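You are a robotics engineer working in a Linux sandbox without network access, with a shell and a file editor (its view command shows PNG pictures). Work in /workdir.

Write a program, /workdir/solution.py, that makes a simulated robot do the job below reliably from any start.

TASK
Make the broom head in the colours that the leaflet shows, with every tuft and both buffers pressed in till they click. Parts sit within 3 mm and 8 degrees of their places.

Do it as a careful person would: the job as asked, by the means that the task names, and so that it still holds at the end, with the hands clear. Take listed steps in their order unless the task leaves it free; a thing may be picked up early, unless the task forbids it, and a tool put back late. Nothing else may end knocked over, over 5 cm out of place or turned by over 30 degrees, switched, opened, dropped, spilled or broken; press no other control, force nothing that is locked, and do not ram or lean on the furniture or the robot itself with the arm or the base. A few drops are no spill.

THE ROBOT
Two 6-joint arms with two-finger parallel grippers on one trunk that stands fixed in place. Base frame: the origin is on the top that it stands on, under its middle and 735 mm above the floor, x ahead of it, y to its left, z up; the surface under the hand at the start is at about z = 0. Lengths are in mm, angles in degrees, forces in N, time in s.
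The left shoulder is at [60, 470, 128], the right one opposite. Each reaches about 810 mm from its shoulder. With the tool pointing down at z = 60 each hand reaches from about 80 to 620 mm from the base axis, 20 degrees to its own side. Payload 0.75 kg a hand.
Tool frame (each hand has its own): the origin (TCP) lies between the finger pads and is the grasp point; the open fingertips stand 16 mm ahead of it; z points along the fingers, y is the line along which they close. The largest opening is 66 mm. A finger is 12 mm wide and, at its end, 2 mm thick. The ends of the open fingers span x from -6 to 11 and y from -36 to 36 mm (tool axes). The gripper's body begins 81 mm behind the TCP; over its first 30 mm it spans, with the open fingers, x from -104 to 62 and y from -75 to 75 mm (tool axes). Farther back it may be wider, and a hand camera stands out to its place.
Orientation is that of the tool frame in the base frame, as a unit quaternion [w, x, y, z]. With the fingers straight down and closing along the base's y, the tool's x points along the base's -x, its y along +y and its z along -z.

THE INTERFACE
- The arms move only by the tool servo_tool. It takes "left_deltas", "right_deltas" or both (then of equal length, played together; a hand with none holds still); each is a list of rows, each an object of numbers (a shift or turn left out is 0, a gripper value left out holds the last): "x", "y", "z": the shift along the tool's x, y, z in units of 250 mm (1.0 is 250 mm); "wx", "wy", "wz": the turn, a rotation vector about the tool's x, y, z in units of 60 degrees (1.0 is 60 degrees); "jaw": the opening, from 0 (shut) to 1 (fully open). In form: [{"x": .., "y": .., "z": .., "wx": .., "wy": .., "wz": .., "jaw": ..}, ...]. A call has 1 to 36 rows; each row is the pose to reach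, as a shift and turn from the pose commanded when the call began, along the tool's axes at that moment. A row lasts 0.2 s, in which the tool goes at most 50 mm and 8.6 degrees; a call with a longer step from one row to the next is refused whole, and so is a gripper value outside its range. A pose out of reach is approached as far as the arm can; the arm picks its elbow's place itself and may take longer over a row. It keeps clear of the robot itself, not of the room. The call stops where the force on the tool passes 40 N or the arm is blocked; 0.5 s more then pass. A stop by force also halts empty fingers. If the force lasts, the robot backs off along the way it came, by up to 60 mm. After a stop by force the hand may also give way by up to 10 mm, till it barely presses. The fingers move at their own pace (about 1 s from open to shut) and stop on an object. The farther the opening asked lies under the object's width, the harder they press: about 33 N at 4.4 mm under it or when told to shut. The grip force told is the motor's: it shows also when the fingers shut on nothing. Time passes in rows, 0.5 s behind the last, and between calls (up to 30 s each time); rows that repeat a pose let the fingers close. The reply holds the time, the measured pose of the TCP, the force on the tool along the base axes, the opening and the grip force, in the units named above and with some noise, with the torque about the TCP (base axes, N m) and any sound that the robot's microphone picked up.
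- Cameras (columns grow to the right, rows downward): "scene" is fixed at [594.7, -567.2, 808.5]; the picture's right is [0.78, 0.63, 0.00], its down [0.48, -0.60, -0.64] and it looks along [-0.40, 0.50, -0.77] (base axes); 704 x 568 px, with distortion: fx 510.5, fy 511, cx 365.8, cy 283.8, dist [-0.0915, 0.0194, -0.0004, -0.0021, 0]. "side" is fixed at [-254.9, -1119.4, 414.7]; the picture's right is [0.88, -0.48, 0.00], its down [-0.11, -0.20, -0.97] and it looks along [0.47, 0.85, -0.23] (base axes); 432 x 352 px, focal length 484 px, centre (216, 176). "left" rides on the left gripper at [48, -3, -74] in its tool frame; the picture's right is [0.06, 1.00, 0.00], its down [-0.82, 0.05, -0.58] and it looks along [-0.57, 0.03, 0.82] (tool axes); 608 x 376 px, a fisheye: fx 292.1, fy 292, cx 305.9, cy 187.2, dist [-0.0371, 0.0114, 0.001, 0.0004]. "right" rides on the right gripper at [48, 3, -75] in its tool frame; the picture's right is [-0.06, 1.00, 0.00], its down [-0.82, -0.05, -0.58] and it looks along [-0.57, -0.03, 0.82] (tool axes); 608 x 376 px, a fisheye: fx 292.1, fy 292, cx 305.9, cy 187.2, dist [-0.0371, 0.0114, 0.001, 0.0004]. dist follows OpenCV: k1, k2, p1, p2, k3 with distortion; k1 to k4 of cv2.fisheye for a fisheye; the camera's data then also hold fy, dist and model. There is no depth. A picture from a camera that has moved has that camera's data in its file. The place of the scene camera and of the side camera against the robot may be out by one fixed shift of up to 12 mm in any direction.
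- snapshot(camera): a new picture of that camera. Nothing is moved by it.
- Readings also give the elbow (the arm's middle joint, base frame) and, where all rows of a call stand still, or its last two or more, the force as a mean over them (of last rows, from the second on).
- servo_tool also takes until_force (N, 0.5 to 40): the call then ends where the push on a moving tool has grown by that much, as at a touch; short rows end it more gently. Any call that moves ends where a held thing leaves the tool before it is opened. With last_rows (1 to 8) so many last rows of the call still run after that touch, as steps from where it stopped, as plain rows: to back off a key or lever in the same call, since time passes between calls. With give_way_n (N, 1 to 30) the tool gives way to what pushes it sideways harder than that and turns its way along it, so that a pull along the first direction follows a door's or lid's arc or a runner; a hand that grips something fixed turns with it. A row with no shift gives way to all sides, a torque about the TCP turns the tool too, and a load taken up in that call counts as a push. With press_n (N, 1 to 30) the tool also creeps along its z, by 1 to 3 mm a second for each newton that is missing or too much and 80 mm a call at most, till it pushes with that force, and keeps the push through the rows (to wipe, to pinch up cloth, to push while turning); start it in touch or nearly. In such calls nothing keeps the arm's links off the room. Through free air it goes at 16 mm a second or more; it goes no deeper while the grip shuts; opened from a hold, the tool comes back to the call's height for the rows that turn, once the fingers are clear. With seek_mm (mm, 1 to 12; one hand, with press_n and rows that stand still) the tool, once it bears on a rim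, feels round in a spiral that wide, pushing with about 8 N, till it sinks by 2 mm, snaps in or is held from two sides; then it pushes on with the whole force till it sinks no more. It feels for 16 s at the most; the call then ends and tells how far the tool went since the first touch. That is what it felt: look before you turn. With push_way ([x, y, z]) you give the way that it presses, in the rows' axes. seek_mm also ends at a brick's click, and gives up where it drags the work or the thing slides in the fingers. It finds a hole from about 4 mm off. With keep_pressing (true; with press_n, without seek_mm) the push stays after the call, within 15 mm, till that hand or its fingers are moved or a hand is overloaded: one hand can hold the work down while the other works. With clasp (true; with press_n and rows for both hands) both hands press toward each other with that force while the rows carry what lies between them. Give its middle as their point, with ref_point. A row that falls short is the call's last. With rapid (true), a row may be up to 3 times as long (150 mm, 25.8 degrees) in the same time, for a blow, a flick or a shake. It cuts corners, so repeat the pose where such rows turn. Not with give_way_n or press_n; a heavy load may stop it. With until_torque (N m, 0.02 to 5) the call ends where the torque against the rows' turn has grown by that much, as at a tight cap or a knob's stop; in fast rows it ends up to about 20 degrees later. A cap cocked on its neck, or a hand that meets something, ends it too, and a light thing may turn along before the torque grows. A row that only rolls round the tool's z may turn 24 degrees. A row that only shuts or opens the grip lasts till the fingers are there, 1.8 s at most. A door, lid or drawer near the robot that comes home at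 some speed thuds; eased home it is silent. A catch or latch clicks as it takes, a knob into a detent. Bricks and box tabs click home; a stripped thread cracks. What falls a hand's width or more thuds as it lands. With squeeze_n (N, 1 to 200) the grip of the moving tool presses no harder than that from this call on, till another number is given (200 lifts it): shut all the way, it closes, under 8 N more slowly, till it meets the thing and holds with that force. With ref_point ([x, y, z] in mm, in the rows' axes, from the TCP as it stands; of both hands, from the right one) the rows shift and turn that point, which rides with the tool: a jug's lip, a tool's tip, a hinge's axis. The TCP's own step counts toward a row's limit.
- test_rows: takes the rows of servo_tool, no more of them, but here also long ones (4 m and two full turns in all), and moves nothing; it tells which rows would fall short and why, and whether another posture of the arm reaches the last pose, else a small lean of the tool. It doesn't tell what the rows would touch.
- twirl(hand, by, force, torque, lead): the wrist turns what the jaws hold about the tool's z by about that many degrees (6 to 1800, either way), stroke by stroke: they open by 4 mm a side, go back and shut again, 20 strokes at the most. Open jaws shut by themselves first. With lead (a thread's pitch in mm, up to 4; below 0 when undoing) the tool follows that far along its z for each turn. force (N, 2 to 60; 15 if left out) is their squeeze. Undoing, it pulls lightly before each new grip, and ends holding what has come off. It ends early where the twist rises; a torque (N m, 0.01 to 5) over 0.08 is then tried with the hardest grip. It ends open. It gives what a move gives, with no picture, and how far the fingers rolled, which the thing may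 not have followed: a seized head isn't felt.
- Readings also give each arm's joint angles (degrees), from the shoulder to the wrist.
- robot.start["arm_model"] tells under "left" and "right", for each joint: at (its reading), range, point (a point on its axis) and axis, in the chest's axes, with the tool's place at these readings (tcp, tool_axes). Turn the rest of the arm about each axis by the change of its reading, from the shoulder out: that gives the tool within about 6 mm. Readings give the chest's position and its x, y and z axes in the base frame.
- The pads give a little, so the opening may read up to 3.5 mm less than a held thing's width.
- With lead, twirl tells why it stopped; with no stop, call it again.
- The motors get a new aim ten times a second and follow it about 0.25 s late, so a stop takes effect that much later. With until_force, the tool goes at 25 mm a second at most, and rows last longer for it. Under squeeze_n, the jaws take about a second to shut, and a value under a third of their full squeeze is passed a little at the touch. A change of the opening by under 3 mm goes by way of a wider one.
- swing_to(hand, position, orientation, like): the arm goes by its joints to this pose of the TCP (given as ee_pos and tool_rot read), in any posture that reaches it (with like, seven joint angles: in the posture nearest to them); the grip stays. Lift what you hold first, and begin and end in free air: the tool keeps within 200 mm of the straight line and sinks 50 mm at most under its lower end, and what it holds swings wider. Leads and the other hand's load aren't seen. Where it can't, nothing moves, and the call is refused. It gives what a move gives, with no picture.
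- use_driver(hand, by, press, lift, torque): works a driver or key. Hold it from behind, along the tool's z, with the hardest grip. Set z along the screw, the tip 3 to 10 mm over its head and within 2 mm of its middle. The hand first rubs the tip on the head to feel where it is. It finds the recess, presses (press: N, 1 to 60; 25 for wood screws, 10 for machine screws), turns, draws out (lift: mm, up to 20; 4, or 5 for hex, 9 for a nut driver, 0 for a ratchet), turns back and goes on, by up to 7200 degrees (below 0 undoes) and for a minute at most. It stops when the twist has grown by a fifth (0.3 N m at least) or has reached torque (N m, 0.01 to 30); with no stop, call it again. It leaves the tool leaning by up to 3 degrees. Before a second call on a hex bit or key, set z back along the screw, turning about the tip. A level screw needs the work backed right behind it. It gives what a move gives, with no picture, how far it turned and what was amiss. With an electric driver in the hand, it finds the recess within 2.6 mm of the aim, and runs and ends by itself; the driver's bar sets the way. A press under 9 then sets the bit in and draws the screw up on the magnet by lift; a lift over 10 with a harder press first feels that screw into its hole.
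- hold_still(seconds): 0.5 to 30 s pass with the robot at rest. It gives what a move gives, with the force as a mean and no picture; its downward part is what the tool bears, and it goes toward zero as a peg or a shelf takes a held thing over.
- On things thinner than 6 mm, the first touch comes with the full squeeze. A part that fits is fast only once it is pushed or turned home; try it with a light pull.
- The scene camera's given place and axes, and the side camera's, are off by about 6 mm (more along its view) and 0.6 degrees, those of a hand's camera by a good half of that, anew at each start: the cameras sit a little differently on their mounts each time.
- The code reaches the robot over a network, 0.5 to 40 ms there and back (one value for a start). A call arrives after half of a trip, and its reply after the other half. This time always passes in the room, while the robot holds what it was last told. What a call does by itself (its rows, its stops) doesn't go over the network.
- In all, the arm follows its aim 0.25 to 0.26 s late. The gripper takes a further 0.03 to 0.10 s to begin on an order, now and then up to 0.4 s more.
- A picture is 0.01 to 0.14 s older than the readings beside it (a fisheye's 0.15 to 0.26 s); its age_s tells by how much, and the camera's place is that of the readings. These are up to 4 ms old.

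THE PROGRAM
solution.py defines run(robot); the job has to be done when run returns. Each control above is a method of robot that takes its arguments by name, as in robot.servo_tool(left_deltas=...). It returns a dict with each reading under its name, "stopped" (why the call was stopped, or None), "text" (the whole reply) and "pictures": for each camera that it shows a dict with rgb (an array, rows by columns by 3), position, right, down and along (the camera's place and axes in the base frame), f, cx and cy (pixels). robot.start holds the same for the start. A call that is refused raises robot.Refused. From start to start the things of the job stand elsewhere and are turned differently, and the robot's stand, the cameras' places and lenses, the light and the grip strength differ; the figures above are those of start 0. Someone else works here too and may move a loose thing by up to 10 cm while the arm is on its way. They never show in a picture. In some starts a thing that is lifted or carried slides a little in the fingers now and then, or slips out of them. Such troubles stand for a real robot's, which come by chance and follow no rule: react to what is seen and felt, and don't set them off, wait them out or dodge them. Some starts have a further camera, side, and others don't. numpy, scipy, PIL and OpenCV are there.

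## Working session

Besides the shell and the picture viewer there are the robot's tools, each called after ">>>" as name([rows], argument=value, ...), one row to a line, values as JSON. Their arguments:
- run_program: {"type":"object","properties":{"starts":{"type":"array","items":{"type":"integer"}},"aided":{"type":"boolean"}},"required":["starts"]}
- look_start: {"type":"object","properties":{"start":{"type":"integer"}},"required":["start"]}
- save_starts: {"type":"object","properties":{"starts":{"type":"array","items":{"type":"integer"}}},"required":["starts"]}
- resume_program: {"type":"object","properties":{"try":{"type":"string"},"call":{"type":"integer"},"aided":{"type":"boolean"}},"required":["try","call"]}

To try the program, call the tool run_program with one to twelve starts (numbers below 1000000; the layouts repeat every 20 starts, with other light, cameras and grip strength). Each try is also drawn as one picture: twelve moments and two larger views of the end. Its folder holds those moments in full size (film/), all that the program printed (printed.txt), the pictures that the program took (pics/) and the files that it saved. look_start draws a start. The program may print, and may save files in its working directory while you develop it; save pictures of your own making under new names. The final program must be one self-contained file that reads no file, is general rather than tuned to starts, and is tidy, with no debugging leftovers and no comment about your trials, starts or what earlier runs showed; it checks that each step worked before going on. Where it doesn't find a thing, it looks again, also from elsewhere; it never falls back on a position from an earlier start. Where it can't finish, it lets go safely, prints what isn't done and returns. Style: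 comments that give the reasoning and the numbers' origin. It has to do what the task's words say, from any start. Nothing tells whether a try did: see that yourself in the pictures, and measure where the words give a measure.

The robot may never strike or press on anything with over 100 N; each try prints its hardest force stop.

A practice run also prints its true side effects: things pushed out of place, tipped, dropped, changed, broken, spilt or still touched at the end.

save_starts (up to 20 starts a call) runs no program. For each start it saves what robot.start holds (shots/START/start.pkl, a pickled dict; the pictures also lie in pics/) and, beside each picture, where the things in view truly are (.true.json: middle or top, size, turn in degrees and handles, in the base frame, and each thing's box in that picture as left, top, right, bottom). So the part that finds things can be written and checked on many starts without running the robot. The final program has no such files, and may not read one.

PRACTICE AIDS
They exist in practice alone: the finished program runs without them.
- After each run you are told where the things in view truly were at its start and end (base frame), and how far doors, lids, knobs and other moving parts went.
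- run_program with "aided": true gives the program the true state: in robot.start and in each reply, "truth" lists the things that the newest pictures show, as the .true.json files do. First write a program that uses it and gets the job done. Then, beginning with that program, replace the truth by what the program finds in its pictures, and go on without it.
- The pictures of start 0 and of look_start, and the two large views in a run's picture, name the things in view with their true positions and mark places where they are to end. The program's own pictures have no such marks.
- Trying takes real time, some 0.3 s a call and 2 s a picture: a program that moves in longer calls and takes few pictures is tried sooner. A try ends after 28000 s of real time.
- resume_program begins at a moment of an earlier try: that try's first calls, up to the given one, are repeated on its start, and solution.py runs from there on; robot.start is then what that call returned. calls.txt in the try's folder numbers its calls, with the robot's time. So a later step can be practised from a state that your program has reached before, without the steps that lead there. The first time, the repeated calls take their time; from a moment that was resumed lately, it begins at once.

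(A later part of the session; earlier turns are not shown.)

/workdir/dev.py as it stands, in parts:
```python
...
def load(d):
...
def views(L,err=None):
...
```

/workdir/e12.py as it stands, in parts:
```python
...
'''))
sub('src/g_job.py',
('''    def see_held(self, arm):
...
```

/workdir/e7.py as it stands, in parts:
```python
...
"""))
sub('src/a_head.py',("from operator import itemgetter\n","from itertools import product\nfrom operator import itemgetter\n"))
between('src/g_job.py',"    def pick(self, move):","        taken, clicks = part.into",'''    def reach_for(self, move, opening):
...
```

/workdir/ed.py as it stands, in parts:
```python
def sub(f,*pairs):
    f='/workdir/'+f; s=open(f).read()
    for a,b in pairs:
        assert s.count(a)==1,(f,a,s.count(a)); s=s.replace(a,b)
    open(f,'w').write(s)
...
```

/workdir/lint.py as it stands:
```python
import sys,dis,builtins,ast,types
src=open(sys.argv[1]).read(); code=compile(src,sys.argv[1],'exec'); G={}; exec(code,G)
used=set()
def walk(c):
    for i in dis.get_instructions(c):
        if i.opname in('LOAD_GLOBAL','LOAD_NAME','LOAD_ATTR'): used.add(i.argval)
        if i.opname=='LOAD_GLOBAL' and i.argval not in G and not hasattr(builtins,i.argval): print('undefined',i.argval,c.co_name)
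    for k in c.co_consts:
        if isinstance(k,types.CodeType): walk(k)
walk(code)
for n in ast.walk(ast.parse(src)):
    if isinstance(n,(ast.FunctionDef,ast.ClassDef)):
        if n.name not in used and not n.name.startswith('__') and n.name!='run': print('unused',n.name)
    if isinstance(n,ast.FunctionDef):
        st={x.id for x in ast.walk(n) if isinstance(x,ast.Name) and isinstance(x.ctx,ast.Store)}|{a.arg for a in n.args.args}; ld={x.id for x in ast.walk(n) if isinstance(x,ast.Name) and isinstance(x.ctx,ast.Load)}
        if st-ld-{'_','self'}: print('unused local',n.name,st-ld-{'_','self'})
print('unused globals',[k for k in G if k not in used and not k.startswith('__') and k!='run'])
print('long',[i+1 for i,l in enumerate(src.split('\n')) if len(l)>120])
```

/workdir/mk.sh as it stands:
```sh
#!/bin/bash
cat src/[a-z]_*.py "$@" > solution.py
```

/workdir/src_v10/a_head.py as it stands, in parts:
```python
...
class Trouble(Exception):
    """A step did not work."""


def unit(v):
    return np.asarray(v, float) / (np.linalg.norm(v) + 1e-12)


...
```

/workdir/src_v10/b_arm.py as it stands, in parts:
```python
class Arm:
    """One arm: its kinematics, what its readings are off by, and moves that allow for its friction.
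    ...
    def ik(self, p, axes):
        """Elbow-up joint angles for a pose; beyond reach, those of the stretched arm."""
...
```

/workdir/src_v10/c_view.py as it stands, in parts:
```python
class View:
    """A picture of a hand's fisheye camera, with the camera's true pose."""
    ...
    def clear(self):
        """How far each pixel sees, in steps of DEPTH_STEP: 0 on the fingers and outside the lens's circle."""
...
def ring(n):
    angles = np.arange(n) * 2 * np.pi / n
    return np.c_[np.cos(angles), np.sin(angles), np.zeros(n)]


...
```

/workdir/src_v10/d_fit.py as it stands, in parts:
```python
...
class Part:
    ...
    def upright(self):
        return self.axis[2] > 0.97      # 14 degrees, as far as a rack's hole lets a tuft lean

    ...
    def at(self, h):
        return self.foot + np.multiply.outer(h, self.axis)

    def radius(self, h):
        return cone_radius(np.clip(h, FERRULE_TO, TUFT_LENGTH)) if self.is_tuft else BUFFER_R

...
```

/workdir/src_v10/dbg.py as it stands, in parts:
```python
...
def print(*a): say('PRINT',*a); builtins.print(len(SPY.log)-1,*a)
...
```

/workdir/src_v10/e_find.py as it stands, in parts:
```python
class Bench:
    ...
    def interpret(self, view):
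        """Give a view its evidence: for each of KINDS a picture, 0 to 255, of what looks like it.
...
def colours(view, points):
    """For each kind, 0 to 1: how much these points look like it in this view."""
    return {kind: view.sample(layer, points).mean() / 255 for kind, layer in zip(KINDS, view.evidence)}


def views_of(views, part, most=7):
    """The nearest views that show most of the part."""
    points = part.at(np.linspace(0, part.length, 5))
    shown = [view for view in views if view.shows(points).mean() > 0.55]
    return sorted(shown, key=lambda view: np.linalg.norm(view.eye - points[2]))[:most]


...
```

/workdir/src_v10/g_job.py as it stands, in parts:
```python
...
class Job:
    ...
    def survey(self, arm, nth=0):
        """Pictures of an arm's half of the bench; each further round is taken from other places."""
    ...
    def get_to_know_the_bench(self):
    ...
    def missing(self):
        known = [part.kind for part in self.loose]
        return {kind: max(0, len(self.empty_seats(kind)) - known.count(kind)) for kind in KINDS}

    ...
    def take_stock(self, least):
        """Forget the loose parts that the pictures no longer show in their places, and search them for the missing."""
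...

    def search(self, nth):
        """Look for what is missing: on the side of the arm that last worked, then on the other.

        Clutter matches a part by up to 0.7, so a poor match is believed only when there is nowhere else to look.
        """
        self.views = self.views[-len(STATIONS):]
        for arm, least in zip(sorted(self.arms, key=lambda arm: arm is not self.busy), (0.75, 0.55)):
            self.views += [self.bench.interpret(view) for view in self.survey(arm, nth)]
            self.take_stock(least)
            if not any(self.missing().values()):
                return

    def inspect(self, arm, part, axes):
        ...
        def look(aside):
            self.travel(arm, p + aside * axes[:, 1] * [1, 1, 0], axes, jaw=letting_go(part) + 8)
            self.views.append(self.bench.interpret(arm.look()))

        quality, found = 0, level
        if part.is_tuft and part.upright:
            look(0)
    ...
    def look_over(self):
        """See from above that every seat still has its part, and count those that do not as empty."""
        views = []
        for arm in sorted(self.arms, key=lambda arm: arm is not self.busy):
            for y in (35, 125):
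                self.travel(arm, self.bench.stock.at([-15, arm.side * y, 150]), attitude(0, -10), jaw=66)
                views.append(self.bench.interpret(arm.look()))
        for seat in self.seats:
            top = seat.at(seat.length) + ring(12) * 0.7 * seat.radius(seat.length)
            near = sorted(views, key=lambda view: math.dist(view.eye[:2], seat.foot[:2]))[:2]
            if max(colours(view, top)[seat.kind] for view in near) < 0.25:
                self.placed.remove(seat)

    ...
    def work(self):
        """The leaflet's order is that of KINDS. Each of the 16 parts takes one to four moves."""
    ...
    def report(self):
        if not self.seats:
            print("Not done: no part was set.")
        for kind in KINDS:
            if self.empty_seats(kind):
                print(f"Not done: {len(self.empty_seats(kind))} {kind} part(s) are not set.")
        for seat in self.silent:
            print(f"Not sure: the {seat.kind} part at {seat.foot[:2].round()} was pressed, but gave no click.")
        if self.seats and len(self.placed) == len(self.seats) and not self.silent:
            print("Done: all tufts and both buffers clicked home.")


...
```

```bash
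cd /workdir && python - <<'E'
from ed import sub
sub('src/a_head.py',('''    """A step did not work."""
''','''    """A step did not work."""


class Displaced(Exception):
    """The stock has left its place, so that nothing that is known of the bench holds any longer."""
'''))
sub('src/g_job.py',
('''    def search(self, nth):
''','''    def check_the_stock(self):
        """A fallen part hides one or two of the parts that are set. If most are gone, the stock has gone with them."""
        def gone(seat):
            seen = [colours(view, seat.top)[seat.kind] for view in views_of(self.views, seat, 3)]
            return bool(seen) and np.median(seen) < 0.25

        if sum(map(gone, self.placed)) > max(2, len(self.placed) / 2):
            self.placed.clear()
            raise Displaced("the stock and the parts in it are no longer in their place")

    def search(self, nth):
'''),
('''            self.views += [self.bench.interpret(view) for view in self.survey(arm, nth)]
            self.take_stock(least)
''','''            self.views += [self.bench.interpret(view) for view in self.survey(arm, nth)]
            self.check_the_stock()
            self.take_stock(least)
'''),
('''            top = seat.at(seat.length) + ring(12) * 0.7 * seat.radius(seat.length)
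''',''),
('colours(view, top)[seat.kind] for view in near','colours(view, seat.top)[seat.kind] for view in near'))
E
grep -n "class Part" -A50 src/d_fit.py | head -70; grep -n "\.top\b" src/*.py
cat > m21.py <<'E'
from dev import *
import os,sys
run,start=sys.argv[1],sys.argv[2]
S=pickle.load(open(f'shots/{start}/start.pkl','rb'))
class R: start=S
j=Job(R); d=f'runs/{run}/pics/'
F=sorted((f for f in os.listdir(d) if f.endswith('png') and not f.startswith('000')),key=lambda f:int(f.split('_')[0]))
M={a.name:View(a,S['pictures'][a.name]).mount for a in j.arms}
def view(f):
    a=j.arms[0 if 'left' in f else 1]; p=json.load(open(d+f[:-3]+'json')); p={k:(np.array(v) if isinstance(v,list) else v) for k,v in p.items()}
    p['rgb']=cv2.imread(d+f)[...,::-1].copy()
    ax=Rotation.from_matrix(np.array([p['right'],p['down'],p['along']]).T).as_matrix()@M[a.name][1].T
    a.read_pose=p['position']-ax@M[a.name][0],ax; a.q=a.ik(*a.read_pose); a.gap=66
    return View(a,p)
it=iter(F)
Arm.look=lambda a:view(next(it)); Arm.move=Arm.swing=lambda *a,**k:None; Job.travel=lambda *a,**k:None
j.get_to_know_the_bench(); print(j.missing())
lo=int(sys.argv[3]); G=[f for f in F if int(f.split('_')[0])>=lo][:14]; print(G)
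j.views=[j.bench.interpret(view(f)) for f in G]; j.placed=[s for s in j.seats if s.is_tuft]
print([np.round(np.median([colours(v,s.top)[s.kind] for v in views_of(j.views,s,3)]),1) for s in j.placed])
try: j.check_the_stock(); print('fine')
except Displaced as e: print('DISPLACED',e)
E
ls runs/035_start117/pics | grep png | sort -n | awk -F_ '$1>735 && $1<830' | tr '\n' ' '
```

```text
44:class Part:
45-    """A tuft or a buffer: the middle of its underside (foot) and the way its axis points from there."""
46-
47-    def __init__(self, kind, foot, axis=UP):
48-        self.kind, self.foot, self.axis = kind, np.array(foot, float), np.array(axis, float)
49-        self.is_tuft = kind != "buffer"
50-        self.length = TUFT_LENGTH if self.is_tuft else BUFFER_HEIGHT
51-
52-    @property
53-    def upright(self):
54-        return self.axis[2] > 0.97      # 14 degrees, as far as a rack's hole lets a tuft lean
55-
56-    @property
57-    def middle(self):
58-        return self.at(self.length / 2)
59-
60-    def at(self, h):
61-        return self.foot + np.multiply.outer(h, self.axis)
62-
63-    def radius(self, h):
64-        return cone_radius(np.clip(h, FERRULE_TO, TUFT_LENGTH)) if self.is_tuft else BUFFER_R
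65-
66-    def sits_in(self, seat):
67-        """A buffer may hang askew on its pin; a tuft that is deep in a hole cannot lean, whatever it seems to do."""
68-        straight = self.upright or not self.is_tuft or self.foot[2] < seat.foot[2] + HOLE_DEPTH / 2
69-        return self.kind == seat.kind and straight and math.dist(self.foot[:2], seat.foot[:2]) < 5
70-
71-    def doubles(self, others):
72-        """Two tufts cannot stand nearer than one is thick at its middle; such a fit is the other one seen amiss."""
73-        return any(all(part.is_tuft and part.upright for part in (self, other))
74-                   and math.dist(self.middle[:2], other.middle[:2]) < 18 for other in others)
75-
76-    def out_of(self, p, axes):
77-        """From the frame of a tool with this pose into the base frame."""
78-        return Part(self.kind, p + axes @ self.foot, axes @ self.axis)
79-
80-    def into(self, p, axes):
81-        return Part(self.kind, (self.foot - p) @ axes, self.axis @ axes)
82-
83-    def distance(self, points):
84-        """From points to the part's surface; below 0 inside."""
85-        h = (points - self.foot) @ self.axis
86-        across = np.linalg.norm(points - self.at(h), axis=-1) - self.radius(h)
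87-        along = np.abs(h - self.length / 2) - self.length / 2
88-        return np.hypot(np.maximum(across, 0), np.maximum(along, 0)) + np.minimum(np.maximum(across, along), 0)
89-
90-
91-def outline_match(view, kind, feet, axes, blur, held=False):
92-    """For each of many poses of a part: how much of its outline the view bears out, and of how much.
93-
94-    An outline counts where colour changes across it in one sense all along a stretch, where the
src/g_job.py:134:            seen = [colours(view, seat.top)[seat.kind] for view in views_of(self.views, seat, 3)]
src/g_job.py:199:            if max(colours(view, seat.top)[seat.kind] for view in near) < 0.25:
749_right.png 752_right.png 762_right.png 778_left.png 781_left.png 791_left.png 809_left.png 812_left.png 817_left.png 820_left.png 823_left.png 826_left.png 829_left.png 
```

```bash
cd /workdir && python - <<'E'
from ed import sub
sub('src/d_fit.py',('''    def at(self, h):
        return self.foot +''','''    @property
    def top(self):
        """Points on the upper face, well inside its edge, while the part stands upright."""
        return self.at(self.length) + ring(12) * 0.7 * self.radius(self.length)

    def at(self, h):
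        return self.foot +'''))
sub('src/g_job.py',
('def check_the_stock(self):','def check_the_stock(self, views):'),
('views_of(self.views, seat, 3)','views_of(views, seat, 3)'),
('            self.check_the_stock()\n','            self.check_the_stock(self.views)\n'),
('''                views.append(self.bench.interpret(arm.look()))
        for seat in self.seats:
''','''                views.append(self.bench.interpret(arm.look()))
        self.check_the_stock(views)
        for seat in self.seats:
'''),
('part(s) are not set.','part(s) are not in their places.'))
E
sed -i 's/j.check_the_stock()/j.check_the_stock(j.views)/' m21.py
ls runs/035_start117/pics | grep png | sort -n | awk -F_ '$1>770 && $1<900' | tr '\n' ' '; echo
ls runs/032_start98/pics | grep png | sort -n | tail -5 | tr '\n' ' '; ls runs/032_start97/pics | grep png | sort -n | tail -5 | tr '\n' ' '
(timeout 100 python m21.py 035_start117 117 815 > /tmp/a.txt 2>&1 &
n=$(ls runs/032_start98/pics | grep png | sort -n | tail -4 | head -1 | cut -d_ -f1); timeout 100 python m21.py 032_start98 98 $n; wait); cat /tmp/a.txt
```

```text
778_left.png 781_left.png 791_left.png 809_left.png 812_left.png 817_left.png 820_left.png 823_left.png 826_left.png 829_left.png 833_left.png 836_left.png 839_left.png 842_left.png 845_left.png 848_left.png 851_left.png 854_left.png 857_left.png 863_right.png 866_right.png 870_right.png 873_right.png 876_right.png 879_right.png 882_right.png 885_right.png 888_right.png 891_right.png 894_right.png 897_right.png 
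680_right.png 698_right.png 701_right.png 708_left.png 711_left.png 952_left.png 968_left.png 971_left.png 977_right.png 981_right.png {'cream': 0, 'golden': 0, 'dark': 0, 'buffer': 0}
['698_right.png', '701_right.png', '708_left.png', '711_left.png']
[np.float32(1.0), np.float32(1.0), np.float32(1.0), np.float32(0.9), np.float32(0.8), np.float32(1.0), np.float32(1.0), np.float32(1.0), np.float32(1.0), np.float32(1.0), np.float32(0.9), np.float32(0.9), np.float32(1.0), np.float32(1.0)]
fine
{'cream': 0, 'golden': 0, 'dark': 0, 'buffer': 0}
['817_left.png', '820_left.png', '823_left.png', '826_left.png', '829_left.png', '833_left.png', '836_left.png', '839_left.png', '842_left.png', '845_left.png', '848_left.png', '851_left.png', '854_left.png', '857_left.png']
[np.float32(0.0), np.float32(0.0), np.float32(0.0), np.float32(0.0), np.float32(0.1), np.float32(0.0), np.float32(0.0), np.float32(0.0), np.float32(0.0), np.float32(0.0), np.float32(0.0), np.float32(0.0), np.float32(0.0), np.float32(0.0)]
DISPLACED the stock and the parts in it are no longer in their place
```

```bash
cd /workdir && ./mk.sh && cat src/[a-z]_*.py > /tmp/f.py && python lint.py /tmp/f.py; python -c "import solution; print('ok')"; diff final_v10.py solution.py; cp solution.py final_v11.py; cp -r src src_v11; awk 'length>120' solution.py | wc -l
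```

```text
unused score
unused score
unused box
unused misfit
unused candidates
unused take
unused hand_passes
unused room
unused way
unused best_leg
unused still_there
unused gone
unused globals []
long []
ok
41a42,45
> class Displaced(Exception):
>     """The stock has left its place, so that nothing that is known of the bench holds any longer."""
> 
> 
617a622,626
>     @property
>     def top(self):
>         """Points on the upper face, well inside its edge, while the part stands upright."""
>         return self.at(self.length) + ring(12) * 0.7 * self.radius(self.length)
> 
1502a1512,1521
>     def check_the_stock(self, views):
>         """A fallen part hides one or two of the parts that are set. If most are gone, the stock has gone with them."""
>         def gone(seat):
>             seen = [colours(view, seat.top)[seat.kind] for view in views_of(views, seat, 3)]
>             return bool(seen) and np.median(seen) < 0.25
> 
>         if sum(map(gone, self.placed)) > max(2, len(self.placed) / 2):
>             self.placed.clear()
>             raise Displaced("the stock and the parts in it are no longer in their place")
> 
1510a1530
>             self.check_the_stock(self.views)
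1557a1578
>         self.check_the_stock(views)
1559d1579
<             top = seat.at(seat.length) + ring(12) * 0.7 * seat.radius(seat.length)
1561c1581
<             if max(colours(view, top)[seat.kind] for view in near) < 0.25:
---
>             if max(colours(view, seat.top)[seat.kind] for view in near) < 0.25:
1809c1829
<                 print(f"Not done: {len(self.empty_seats(kind))} {kind} part(s) are not set.")
---
>                 print(f"Not done: {len(self.empty_seats(kind))} {kind} part(s) are not in their places.")
0
```

>>> run_program(starts=[137,104,106,107,109,110,112,113,115,118,119])

```text
start 137: the program ran to its end; ended at 1439 s after 1077 calls; force stops 0; side effects: none; picture: runs/038_start137/film.png
truly, at the start (base frame, mm): cream tuft middle [412.0, -139.0, 52.0], turned 32.0 degrees; cream tuft middle [369.0, 402.0, 27.0], turned -168.0 degrees; cream tuft middle [433.0, -52.0, 52.0], turned -178.0 degrees; cream tuft middle [250.0, 280.0, 52.0], turned -117.0 degrees; cream tuft middle [435.0, 312.0, 52.0], turned 66.0 degrees; cream tuft middle [293.0, 356.0, 52.0], turned -177.0 degrees; golden tuft middle [360.0, -49.0, 52.0], turned 97.0 degrees; golden tuft middle [361.0, 66.0, 52.0], turned -117.0 degrees; golden tuft middle [441.0, -297.0, 52.0], turned 152.0 degrees; golden tuft middle [430.0, 52.0, 52.0], turned -44.0 degrees; dark brown tuft middle [412.0, 217.0, 52.0], turned 13.0 degrees; dark brown tuft middle [250.0, -241.0, 52.0], turned 122.0 degrees; dark brown tuft middle [413.0, -186.0, 52.0], turned -159.0 degrees; dark brown tuft middle [418.0, 151.0, 52.0], turned 146.0 degrees; rubber buffer middle [318.0, -124.0, 20.0], turned -161.0 degrees; rubber buffer middle [252.0, -296.0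, 20.0], turned -96.0 degrees
truly, at the end (base frame, mm): cream tuft middle [230.0, -75.0, 62.0], turned -60.0 degrees; cream tuft middle [188.0, -35.0, 62.0], turned 72.0 degrees; cream tuft middle [230.0, -35.0, 62.0], turned -117.0 degrees; cream tuft middle [188.0, -75.0, 62.0], turned 137.0 degrees; cream tuft middle [188.0, 5.0, 62.0], turned 49.0 degrees; cream tuft middle [230.0, 5.0, 62.0], turned 152.0 degrees; golden tuft middle [189.0, -115.0, 62.0], turned 127.0 degrees; golden tuft middle [230.0, 45.0, 62.0], turned -163.0 degrees; golden tuft middle [231.0, -115.0, 62.0], turned 166.0 degrees; golden tuft middle [188.0, 45.0, 62.0], turned -44.0 degrees; dark brown tuft middle [230.0, 85.0, 62.0], turned -2.0 degrees; dark brown tuft middle [231.0, -155.0, 62.0], turned 107.0 degrees; dark brown tuft middle [189.0, -155.0, 62.0], turned -69.0 degrees; dark brown tuft middle [188.0, 85.0, 62.0], turned 101.0 degrees; rubber buffer middle [209.0, 128.0, 30.0], turned 166.0 degrees; rubber buffer middle [210.0, -198.0, 30.0], turned -127.0 degrees
Trying again: the cream part would not go in
Done: all tufts and both buffers clicked home.

start 104: the program ran to its end; ended at 898 s after 704 calls; force stops 0; side effects: none; picture: runs/038_start104/film.png
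truly, at the start (base frame, mm): cream tuft middle [381.0, -48.0, 52.0], turned -169.0 degrees; cream tuft middle [240.0, 211.0, 52.0], turned -54.0 degrees; cream tuft middle [421.0, 83.0, 52.0], turned 175.0 degrees; cream tuft middle [245.0, 151.0, 52.0], turned -162.0 degrees; cream tuft middle [320.0, 304.0, 52.0], turned -134.0 degrees; cream tuft middle [347.0, -101.0, 52.0], turned 178.0 degrees; golden tuft middle [411.0, -305.0, 52.0], turned 75.0 degrees; golden tuft middle [405.0, -253.0, 52.0], turned 108.0 degrees; golden tuft middle [422.0, -372.0, 52.0], turned -89.0 degrees; golden tuft middle [423.0, -165.0, 52.0], turned 92.0 degrees; dark brown tuft middle [394.0, -120.0, 52.0], turned -95.0 degrees; dark brown tuft middle [314.0, -463.0, 52.0], turned 100.0 degrees; dark brown tuft middle [365.0, -172.0, 52.0], turned -16.0 degrees; dark brown tuft middle [428.0, 215.0, 52.0], turned -132.0 degrees; rubber buffer middle [378.0, 297.0, 20.0], turned -9.0 degrees; rubber buffer middle [238.0, -326.0, 20.0], turned 39.0 degrees
truly, at the end (base frame, mm): cream tuft middle [231.0, -85.0, 62.0], turned -141.0 degrees; cream tuft middle [188.0, -45.0, 62.0], turned 35.0 degrees; cream tuft middle [231.0, -125.0, 62.0], turned 175.0 degrees; cream tuft middle [189.0, -85.0, 62.0], turned -147.0 degrees; cream tuft middle [230.0, -45.0, 62.0], turned 136.0 degrees; cream tuft middle [189.0, -125.0, 62.0], turned -91.0 degrees; golden tuft middle [230.0, -5.0, 62.0], turned 91.0 degrees; golden tuft middle [189.0, -165.0, 62.0], turned 122.0 degrees; golden tuft middle [231.0, -165.0, 62.0], turned -59.0 degrees; golden tuft middle [188.0, -5.0, 62.0], turned -43.0 degrees; dark brown tuft middle [188.0, 35.0, 62.0], turned 143.0 degrees; dark brown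 tuft middle [231.0, -205.0, 62.0], turned -109.0 degrees; dark brown tuft middle [189.0, -205.0, 62.0], turned -62.0 degrees; dark brown tuft middle [230.0, 35.0, 62.0], turned 137.0 degrees; rubber buffer middle [209.0, 78.0, 30.0], turned -130.0 degrees; rubber buffer middle [210.0, -248.0, 30.0], turned 18.0 degrees
Done: all tufts and both buffers clicked home.

start 106: the program ran to its end; ended at 926 s after 694 calls; force stops 0; side effects: none; picture: runs/038_start106/film.png
truly, at the start (base frame, mm): cream tuft middle [501.0, 360.0, 52.0], turned -165.0 degrees; cream tuft middle [297.0, 440.0, 52.0], turned -179.0 degrees; cream tuft middle [488.0, -1.0, 52.0], turned -24.0 degrees; cream tuft middle [490.0, 143.0, 52.0], turned -170.0 degrees; cream tuft middle [429.0, 168.0, 52.0], turned -134.0 degrees; cream tuft middle [267.0, 338.0, 52.0], turned 137.0 degrees; golden tuft middle [365.0, -288.0, 52.0], turned -31.0 degrees; golden tuft middle [402.0, -35.0, 52.0], turned -85.0 degrees; golden tuft middle [317.0, -331.0, 52.0], turned -137.0 degrees; golden tuft middle [300.0, -227.0, 52.0], turned 3.0 degrees; dark brown tuft middle [480.0, 291.0, 52.0], turned 105.0 degrees; dark brown tuft middle [429.0, -320.0, 52.0], turned -162.0 degrees; dark brown tuft middle [374.0, 15.0, 52.0], turned -129.0 degrees; dark brown tuft middle [459.0, 236.0, 52.0], turned -175.0 degrees; rubber buffer middle [260.0, -180.0, 20.0], turned -102.0 degrees; rubber buffer middle [336.0, 92.0, 20.0], turned 163.0 degrees
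truly, at the end (base frame, mm): cream tuft middle [238.0, 105.0, 62.0], turned -122.0 degrees; cream tuft middle [280.0, 105.0, 62.0], turned 149.0 degrees; cream tuft middle [239.0, 65.0, 62.0], turned -71.0 degrees; cream tuft middle [281.0, 65.0, 62.0], turned 98.0 degrees; cream tuft middle [239.0, 25.0, 62.0], turned -120.0 degrees; cream tuft middle [281.0, 25.0, 62.0], turned 1.0 degrees; golden tuft middle [239.0, -15.0, 62.0], turned 75.0 degrees; golden tuft middle [280.0, 145.0, 62.0], turned -159.0 degrees; golden tuft middle [281.0, -15.0, 62.0], turned -123.0 degrees; golden tuft middle [238.0, 145.0, 62.0], turned 82.0 degrees; dark brown tuft middle [280.0, 185.0, 62.0], turned 88.0 degrees; dark brown tuft middle [281.0, -55.0, 62.0], turned -133.0 degrees; dark brown tuft middle [239.0, -55.0, 62.0], turned -145.0 degrees; dark brown tuft middle [238.0, 185.0, 62.0], turned 92.0 degrees; rubber buffer middle [260.0, -98.0, 30.0], turned -15.0 degrees; rubber buffer middle [259.0, 228.0, 30.0], turned -125.0 degrees
Done: all tufts and both buffers clicked home.

start 107: the program ran to its end; ended at 902 s after 692 calls; force stops 0; side effects: none; picture: runs/038_start107/film.png
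truly, at the start (base frame, mm): cream tuft middle [341.0, 392.0, 52.0], turned 14.0 degrees; cream tuft middle [455.0, 311.0, 52.0], turned 154.0 degrees; cream tuft middle [470.0, -200.0, 52.0], turned 11.0 degrees; cream tuft middle [421.0, -20.0, 52.0], turned -44.0 degrees; cream tuft middle [430.0, 88.0, 52.0], turned 5.0 degrees; cream tuft middle [423.0, 395.0, 52.0], turned 52.0 degrees; golden tuft middle [484.0, 84.0, 52.0], turned 3.0 degrees; golden tuft middle [434.0, -345.0, 52.0], turned 49.0 degrees; golden tuft middle [309.0, -374.0, 52.0], turned -28.0 degrees; golden tuft middle [483.0, -14.0, 52.0], turned 13.0 degrees; dark brown tuft middle [470.0, 240.0, 52.0], turned 82.0 degrees; dark brown tuft middle [371.0, 9.0, 52.0], turned -63.0 degrees; dark brown tuft middle [494.0, -334.0, 52.0], turned -123.0 degrees; dark brown tuft middle [262.0, 272.0, 52.0], turned -174.0 degrees; rubber buffer middle [312.0, 266.0, 20.0], turned 175.0 degrees; rubber buffer middle [364.0, -69.0, 20.0], turned -41.0 degrees
truly, at the end (base frame, mm): cream tuft middle [238.0, 55.0, 62.0], turned 90.0 degrees; cream tuft middle [280.0, -25.0, 62.0], turned 137.0 degrees; cream tuft middle [238.0, -25.0, 62.0], turned -20.0 degrees; cream tuft middle [238.0, 15.0, 62.0], turned -15.0 degrees; cream tuft middle [280.0, 15.0, 62.0], turned -57.0 degrees; cream tuft middle [280.0, 55.0, 62.0], turned 5.0 degrees; golden tuft middle [280.0, 95.0, 62.0], turned -89.0 degrees; golden tuft middle [238.0, 95.0, 62.0], turned 155.0 degrees; golden tuft middle [280.0, -65.0, 62.0], turned -13.0 degrees; golden tuft middle [238.0, -65.0, 62.0], turned 13.0 degrees; dark brown tuft middle [238.0, 135.0, 62.0], turned 96.0 degrees; dark brown tuft middle [239.0, -105.0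, 62.0], turned -81.0 degrees; dark brown tuft middle [281.0, -105.0, 62.0], turned -94.0 degrees; dark brown tuft middle [280.0, 135.0, 62.0], turned -158.0 degrees; rubber buffer middle [259.0, 178.0, 30.0], turned 68.0 degrees; rubber buffer middle [260.0, -148.0, 30.0], turned -91.0 degrees
Done: all tufts and both buffers clicked home.

start 109: the program ran to its end; ended at 872 s after 670 calls; force stops 0; side effects: none; picture: runs/038_start109/film.png
truly, at the start (base frame, mm): cream tuft middle [452.0, 340.0, 52.0], turned -78.0 degrees; cream tuft middle [361.0, 122.0, 52.0], turned 134.0 degrees; cream tuft middle [228.0, -289.0, 52.0], turned 108.0 degrees; cream tuft middle [400.0, 395.0, 52.0], turned -144.0 degrees; cream tuft middle [391.0, 336.0, 52.0], turned -155.0 degrees; cream tuft middle [408.0, -68.0, 52.0], turned -6.0 degrees; golden tuft middle [279.0, 15.0, 52.0], turned -84.0 degrees; golden tuft middle [276.0, -153.0, 52.0], turned 132.0 degrees; golden tuft middle [424.0, -225.0, 52.0], turned 25.0 degrees; golden tuft middle [223.0, -220.0, 52.0], turned -64.0 degrees; dark brown tuft middle [415.0, 151.0, 52.0], turned 148.0 degrees; dark brown tuft middle [278.0, -268.0, 52.0], turned 126.0 degrees; dark brown tuft middle [418.0, -176.0, 52.0], turned -169.0 degrees; dark brown tuft middle [434.0, 77.0, 52.0], turned 123.0 degrees; rubber buffer middle [342.0, 16.0, 20.0], turned 40.0 degrees; rubber buffer middle [429.0, 19.0, 20.0], turned -80.0 degrees
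truly, at the end (base frame, mm): cream tuft middle [188.0, 55.0, 62.0], turned -93.0 degrees; cream tuft middle [188.0, 15.0, 62.0], turned 41.0 degrees; cream tuft middle [189.0, -25.0, 62.0], turned 124.0 degrees; cream tuft middle [230.0, 55.0, 62.0], turned 157.0 degrees; cream tuft middle [231.0, -25.0, 62.0], turned 175.0 degrees; cream tuft middle [230.0, 15.0, 62.0], turned 37.0 degrees; golden tuft middle [230.0, 95.0, 62.0], turned -71.0 degrees; golden tuft middle [189.0, -65.0, 62.0], turned 72.0 degrees; golden tuft middle [231.0, -65.0, 62.0], turned 38.0 degrees; golden tuft middle [188.0, 95.0, 62.0], turned -79.0 degrees; dark brown tuft middle [230.0, 135.0, 62.0], turned 103.0 degrees; dark brown tuft middle [231.0, -105.0, 62.0], turned 128.0 degrees; dark brown tuft middle [189.0, -105.0, 62.0], turned 158.0 degrees; dark brown tuft middle [188.0, 135.0, 62.0], turned 93.0 degrees; rubber buffer middle [210.0, -148.0, 30.0], turned 37.0 degrees; rubber buffer middle [209.0, 178.0, 30.0], turned -172.0 degrees
Done: all tufts and both buffers clicked home.

start 110: the program ran to its end; ended at 880 s after 674 calls; force stops 0; side effects: none; picture: runs/038_start110/film.png
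truly, at the start (base frame, mm): cream tuft middle [414.0, 42.0, 52.0], turned -56.0 degrees; cream tuft middle [495.0, 269.0, 52.0], turned -69.0 degrees; cream tuft middle [327.0, -193.0, 52.0], turned -15.0 degrees; cream tuft middle [366.0, -119.0, 52.0], turned -83.0 degrees; cream tuft middle [479.0, 76.0, 52.0], turned 13.0 degrees; cream tuft middle [362.0, 351.0, 52.0], turned -172.0 degrees; golden tuft middle [448.0, -409.0, 52.0], turned 119.0 degrees; golden tuft middle [489.0, -150.0, 52.0], turned -99.0 degrees; golden tuft middle [463.0, -12.0, 52.0], turned 73.0 degrees; golden tuft middle [295.0, -407.0, 52.0], turned -5.0 degrees; dark brown tuft middle [466.0, 157.0, 52.0], turned 5.0 degrees; dark brown tuft middle [464.0, -224.0, 52.0], turned 50.0 degrees; dark brown tuft middle [470.0, -338.0, 52.0], turned 65.0 degrees; dark brown tuft middle [324.0, 109.0, 52.0], turned -85.0 degrees; rubber buffer middle [259.0, 192.0, 20.0], turned 46.0 degrees; rubber buffer middle [442.0, -123.0, 20.0], turned -1.0 degrees
truly, at the end (base frame, mm): cream tuft middle [238.0, -35.0, 62.0], turned -101.0 degrees; cream tuft middle [238.0, 5.0, 62.0], turned -53.0 degrees; cream tuft middle [281.0, -75.0, 62.0], turned 0.0 degrees; cream tuft middle [239.0, -75.0, 62.0], turned -174.0 degrees; cream tuft middle [280.0, -35.0, 62.0], turned -33.0 degrees; cream tuft middle [280.0, 5.0, 62.0], turned 70.0 degrees; golden tuft middle [281.0, -115.0, 62.0], turned -110.0 degrees; golden tuft middle [239.0, -115.0, 62.0], turned -64.0 degrees; golden tuft middle [280.0, 45.0, 62.0], turned -18.0 degrees; golden tuft middle [238.0, 45.0, 62.0], turned 131.0 degrees; dark brown tuft middle [238.0, 85.0, 62.0], turned -56.0 degrees; dark brown tuft middle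 [239.0, -155.0, 62.0], turned 34.0 degrees; dark brown tuft middle [281.0, -155.0, 62.0], turned 95.0 degrees; dark brown tuft middle [280.0, 85.0, 62.0], turned -130.0 degrees; rubber buffer middle [259.0, 128.0, 30.0], turned 59.0 degrees; rubber buffer middle [260.0, -198.0, 30.0], turned 26.0 degrees
Done: all tufts and both buffers clicked home.

start 112: the program ran to its end; ended at 857 s after 674 calls; force stops 0; side effects: none; picture: runs/038_start112/film.png
truly, at the start (base frame, mm): cream tuft middle [422.0, 74.0, 52.0], turned 76.0 degrees; cream tuft middle [275.0, 317.0, 52.0], turned -63.0 degrees; cream tuft middle [419.0, -140.0, 52.0], turned -67.0 degrees; cream tuft middle [267.0, 188.0, 52.0], turned 20.0 degrees; cream tuft middle [481.0, 192.0, 52.0], turned 25.0 degrees; cream tuft middle [272.0, 232.0, 52.0], turned 5.0 degrees; golden tuft middle [321.0, -345.0, 52.0], turned 75.0 degrees; golden tuft middle [311.0, -281.0, 52.0], turned 76.0 degrees; golden tuft middle [370.0, -430.0, 52.0], turned -7.0 degrees; golden tuft middle [490.0, -261.0, 52.0], turned 14.0 degrees; dark brown tuft middle [383.0, 29.0, 52.0], turned -152.0 degrees; dark brown tuft middle [263.0, -248.0, 52.0], turned -157.0 degrees; dark brown tuft middle [465.0, -129.0, 52.0], turned -171.0 degrees; dark brown tuft middle [426.0, 341.0, 52.0], turned -63.0 degrees; rubber buffer middle [428.0, -59.0, 20.0], turned -34.0 degrees; rubber buffer middle [433.0, 6.0, 20.0], turned 96.0 degrees
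truly, at the end (base frame, mm): cream tuft middle [280.0, -75.0, 62.0], turned 76.0 degrees; cream tuft middle [280.0, 5.0, 62.0], turned -63.0 degrees; cream tuft middle [280.0, -35.0, 62.0], turned -174.0 degrees; cream tuft middle [238.0, -35.0, 62.0], turned 42.0 degrees; cream tuft middle [238.0, -75.0, 62.0], turned -51.0 degrees; cream tuft middle [238.0, 5.0, 62.0], turned 94.0 degrees; golden tuft middle [238.0, 45.0, 62.0], turned 73.0 degrees; golden tuft middle [238.0, -115.0, 62.0], turned -177.0 degrees; golden tuft middle [280.0, -115.0, 62.0], turned 113.0 degrees; golden tuft middle [280.0, 45.0, 62.0], turned 105.0 degrees; dark brown tuft middle [238.0, 85.0, 62.0], turned 178.0 degrees; dark brown tuft middle [280.0, -155.0, 62.0], turned -67.0 degrees; dark brown tuft middle [238.0, -155.0, 62.0], turned -171.0 degrees; dark brown tuft middle [280.0, 85.0, 62.0], turned -92.0 degrees; rubber buffer middle [259.0, -198.0, 30.0], turned -4.0 degrees; rubber buffer middle [259.0, 128.0, 30.0], turned 52.0 degrees
Done: all tufts and both buffers clicked home.

start 113: the program ran to its end; ended at 1095 s after 814 calls; force stops 0; side effects: none; picture: runs/038_start113/film.png
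truly, at the start (base frame, mm): cream tuft middle [327.0, 395.0, 52.0], turned -3.0 degrees; cream tuft middle [411.0, 212.0, 52.0], turned -13.0 degrees; cream tuft middle [435.0, -206.0, 52.0], turned 103.0 degrees; cream tuft middle [413.0, 134.0, 52.0], turned -26.0 degrees; cream tuft middle [391.0, 364.0, 52.0], turned 122.0 degrees; cream tuft middle [413.0, 271.0, 52.0], turned -137.0 degrees; golden tuft middle [411.0, -363.0, 52.0], turned 178.0 degrees; golden tuft middle [242.0, -207.0, 52.0], turned -129.0 degrees; golden tuft middle [318.0, 64.0, 52.0], turned -86.0 degrees; golden tuft middle [362.0, -87.0, 52.0], turned 80.0 degrees; dark brown tuft middle [258.0, 402.0, 52.0], turned -46.0 degrees; dark brown tuft middle [422.0, -36.0, 52.0], turned -82.0 degrees; dark brown tuft middle [440.0, -303.0, 52.0], turned -44.0 degrees; dark brown tuft middle [293.0, 20.0, 52.0], turned 0.0 degrees; rubber buffer middle [372.0, 70.0, 20.0], turned -175.0 degrees; rubber buffer middle [417.0, -137.0, 20.0], turned -42.0 degrees
truly, at the end (base frame, mm): cream tuft middle [230.0, 55.0, 62.0], turned -48.0 degrees; cream tuft middle [230.0, 15.0, 62.0], turned -28.0 degrees; cream tuft middle [189.0, -25.0, 62.0], turned 101.0 degrees; cream tuft middle [188.0, 15.0, 62.0], turned -87.0 degrees; cream tuft middle [188.0, 55.0, 62.0], turned 90.0 degrees; cream tuft middle [231.0, -25.0, 62.0], turned -168.0 degrees; golden tuft middle [189.0, -65.0, 62.0], turned -91.0 degrees; golden tuft middle [231.0, -65.0, 62.0], turned -144.0 degrees; golden tuft middle [230.0, 95.0, 62.0], turned -117.0 degrees; golden tuft middle [188.0, 95.0, 62.0], turned 95.0 degrees; dark brown tuft middle [230.0, 135.0, 62.0], turned 163.0 degrees; dark brown tuft middle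 [189.0, -105.0, 62.0], turned -90.0 degrees; dark brown tuft middle [231.0, -105.0, 62.0], turned 61.0 degrees; dark brown tuft middle [188.0, 135.0, 62.0], turned 30.0 degrees; rubber buffer middle [209.0, 178.0, 30.0], turned 168.0 degrees; rubber buffer middle [210.0, -148.0, 30.0], turned -47.0 degrees
Trying again: the right arm was stopped in row 11 (right hand): the held thing left the tool; the commanded pose is now the measured one
Done: all tufts and both buffers clicked home.

start 115: the program ran to its end; ended at 848 s after 654 calls; force stops 0; side effects: none; picture: runs/038_start115/film.png
truly, at the start (base frame, mm): cream tuft middle [353.0, 372.0, 52.0], turned -119.0 degrees; cream tuft middle [279.0, 409.0, 52.0], turned -140.0 degrees; cream tuft middle [364.0, -46.0, 52.0], turned -149.0 degrees; cream tuft middle [411.0, 71.0, 52.0], turned -64.0 degrees; cream tuft middle [349.0, 84.0, 52.0], turned -32.0 degrees; cream tuft middle [411.0, 351.0, 52.0], turned 159.0 degrees; golden tuft middle [385.0, -346.0, 52.0], turned -101.0 degrees; golden tuft middle [296.0, -57.0, 52.0], turned -168.0 degrees; golden tuft middle [433.0, -190.0, 52.0], turned 146.0 degrees; golden tuft middle [411.0, -256.0, 52.0], turned -29.0 degrees; dark brown tuft middle [224.0, 235.0, 52.0], turned 110.0 degrees; dark brown tuft middle [433.0, -118.0, 52.0], turned -152.0 degrees; dark brown tuft middle [259.0, -339.0, 52.0], turned 74.0 degrees; dark brown tuft middle [262.0, 343.0, 52.0], turned 88.0 degrees; rubber buffer middle [318.0, 9.0, 20.0], turned 138.0 degrees; rubber buffer middle [237.0, -219.0, 20.0], turned -135.0 degrees
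truly, at the end (base frame, mm): cream tuft middle [189.0, 55.0, 62.0], turned -58.0 degrees; cream tuft middle [231.0, 55.0, 62.0], turned 40.0 degrees; cream tuft middle [231.0, 15.0, 62.0], turned -88.0 degrees; cream tuft middle [189.0, 15.0, 62.0], turned -112.0 degrees; cream tuft middle [189.0, -25.0, 62.0], turned 11.0 degrees; cream tuft middle [231.0, -25.0, 62.0], turned 112.0 degrees; golden tuft middle [231.0, -65.0, 62.0], turned -90.0 degrees; golden tuft middle [231.0, 95.0, 62.0], turned 146.0 degrees; golden tuft middle [189.0, -65.0, 62.0], turned 113.0 degrees; golden tuft middle [189.0, 95.0, 62.0], turned -16.0 degrees; dark brown tuft middle [188.0, 135.0, 62.0], turned 19.0 degrees; dark brown tuft middle [189.0, -105.0, 62.0], turned -122.0 degrees; dark brown tuft middle [231.0, -105.0, 62.0], turned 57.0 degrees; dark brown tuft middle [230.0, 135.0, 62.0], turned -33.0 degrees; rubber buffer middle [209.0, 178.0, 30.0], turned -148.0 degrees; rubber buffer middle [210.0, -148.0, 30.0], turned -167.0 degrees
Done: all tufts and both buffers clicked home.

start 118: the program ran to its end; ended at 918 s after 684 calls; force stops 0; side effects: none; picture: runs/038_start118/film.png
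truly, at the start (base frame, mm): cream tuft middle [208.0, 173.0, 52.0], turned -41.0 degrees; cream tuft middle [368.0, 341.0, 52.0], turned 131.0 degrees; cream tuft middle [228.0, -294.0, 52.0], turned 103.0 degrees; cream tuft middle [237.0, 236.0, 52.0], turned 4.0 degrees; cream tuft middle [420.0, 188.0, 52.0], turned -73.0 degrees; cream tuft middle [412.0, 3.0, 52.0], turned -65.0 degrees; golden tuft middle [405.0, -89.0, 52.0], turned 22.0 degrees; golden tuft middle [408.0, 81.0, 52.0], turned -142.0 degrees; golden tuft middle [317.0, -394.0, 52.0], turned 2.0 degrees; golden tuft middle [436.0, -222.0, 52.0], turned 135.0 degrees; dark brown tuft middle [423.0, 267.0, 52.0], turned 85.0 degrees; dark brown tuft middle [339.0, -32.0, 52.0], turned 76.0 degrees; dark brown tuft middle [393.0, -273.0, 52.0], turned 57.0 degrees; dark brown tuft middle [401.0, 128.0, 52.0], turned -22.0 degrees; rubber buffer middle [351.0, 32.0, 20.0], turned 63.0 degrees; rubber buffer middle [279.0, 44.0, 20.0], turned 89.0 degrees
truly, at the end (base frame, mm): cream tuft middle [188.0, -75.0, 62.0], turned 50.0 degrees; cream tuft middle [230.0, 5.0, 62.0], turned 71.0 degrees; cream tuft middle [230.0, -75.0, 62.0], turned -122.0 degrees; cream tuft middle [188.0, 5.0, 62.0], turned 107.0 degrees; cream tuft middle [230.0, -35.0, 62.0], turned -88.0 degrees; cream tuft middle [188.0, -35.0, 62.0], turned -96.0 degrees; golden tuft middle [188.0, -115.0, 62.0], turned 69.0 degrees; golden tuft middle [188.0, 45.0, 62.0], turned -112.0 degrees; golden tuft middle [230.0, -115.0, 62.0], turned 137.0 degrees; golden tuft middle [230.0, 45.0, 62.0], turned 150.0 degrees; dark brown tuft middle [230.0, 85.0, 62.0], turned -21.0 degrees; dark brown tuft middle [188.0,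 -155.0, 62.0], turned 106.0 degrees; dark brown tuft middle [230.0, -155.0, 62.0], turned 75.0 degrees; dark brown tuft middle [188.0, 85.0, 62.0], turned -68.0 degrees; rubber buffer middle [209.0, -198.0, 30.0], turned 76.0 degrees; rubber buffer middle [209.0, 128.0, 30.0], turned 177.0 degrees
Done: all tufts and both buffers clicked home.

start 119: the program ran to its end; ended at 928 s after 707 calls; force stops 0; side effects: none; picture: runs/038_start119/film.png
truly, at the start (base frame, mm): cream tuft middle [391.0, 396.0, 52.0], turned -21.0 degrees; cream tuft middle [245.0, 349.0, 52.0], turned 91.0 degrees; cream tuft middle [455.0, -244.0, 52.0], turned 125.0 degrees; cream tuft middle [386.0, 456.0, 52.0], turned 121.0 degrees; cream tuft middle [288.0, 441.0, 52.0], turned -82.0 degrees; cream tuft middle [241.0, 276.0, 52.0], turned -3.0 degrees; golden tuft middle [289.0, -304.0, 52.0], turned 61.0 degrees; golden tuft middle [302.0, 5.0, 52.0], turned -92.0 degrees; golden tuft middle [354.0, -7.0, 52.0], turned 25.0 degrees; golden tuft middle [434.0, 127.0, 52.0], turned 38.0 degrees; dark brown tuft middle [401.0, 299.0, 52.0], turned 85.0 degrees; dark brown tuft middle [415.0, -292.0, 52.0], turned -61.0 degrees; dark brown tuft middle [244.0, -217.0, 52.0], turned 146.0 degrees; dark brown tuft middle [454.0, 396.0, 52.0], turned -97.0 degrees; rubber buffer middle [431.0, 54.0, 20.0], turned 177.0 degrees; rubber buffer middle [420.0, -102.0, 20.0], turned 75.0 degrees
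truly, at the end (base frame, mm): cream tuft middle [230.0, 25.0, 62.0], turned -174.0 degrees; cream tuft middle [230.0, 65.0, 62.0], turned 107.0 degrees; cream tuft middle [188.0, 25.0, 62.0], turned 64.0 degrees; cream tuft middle [230.0, 105.0, 62.0], turned 61.0 degrees; cream tuft middle [188.0, 105.0, 62.0], turned -142.0 degrees; cream tuft middle [188.0, 65.0, 62.0], turned -109.0 degrees; golden tuft middle [231.0, -15.0, 62.0], turned 60.0 degrees; golden tuft middle [189.0, -15.0, 62.0], turned -93.0 degrees; golden tuft middle [230.0, 145.0, 62.0], turned -50.0 degrees; golden tuft middle [188.0, 145.0, 62.0], turned -22.0 degrees; dark brown tuft middle [188.0, 185.0, 62.0], turned -20.0 degrees; dark brown tuft middle [231.0, -55.0, 62.0], turned -47.0 degrees; dark brown tuft middle [189.0, -55.0, 62.0], turned 85.0 degrees; dark brown tuft middle [230.0, 185.0, 62.0], turned 142.0 degrees; rubber buffer middle [209.0, 228.0, 30.0], turned 176.0 degrees; rubber buffer middle [210.0, -98.0, 30.0], turned 73.0 degrees
Done: all tufts and both buffers clicked home.
```

```bash
cd /workdir && cmp solution.py final_v11.py && cmp solution.py runs/038_start137/solution.py && echo same; grep -n -i -E "open\(|pickle|truth|start [0-9]|trial|run 0" solution.py; ls runs/038_start137/film; python - <<'E'
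import cv2,numpy as np,glob
T=[]
for s in [137,104,106,107,109,110,112,113,115,118,119]:
    f=sorted(glob.glob(f'runs/038_start{s}/film/*.png'))[-1]
    im=cv2.resize(cv2.imread(f),(480,380),interpolation=cv2.INTER_AREA); cv2.putText(im,str(s),(8,28),0,.9,(0,0,255),2); T.append(im)
T.append(np.zeros_like(T[0]))
cv2.imwrite('/tmp/ends.png',np.vstack([np.hstack(T[i:i+4]) for i in (0,4,8)]))
E
```

```text
same
00_0s.png
01_38s.png
02_96s.png
03_138s.png
04_225s.png
05_351s.png
06_489s.png
07_751s.png
08_882s.png
09_1032s.png
10_1269s.png
11_1439s.png
```

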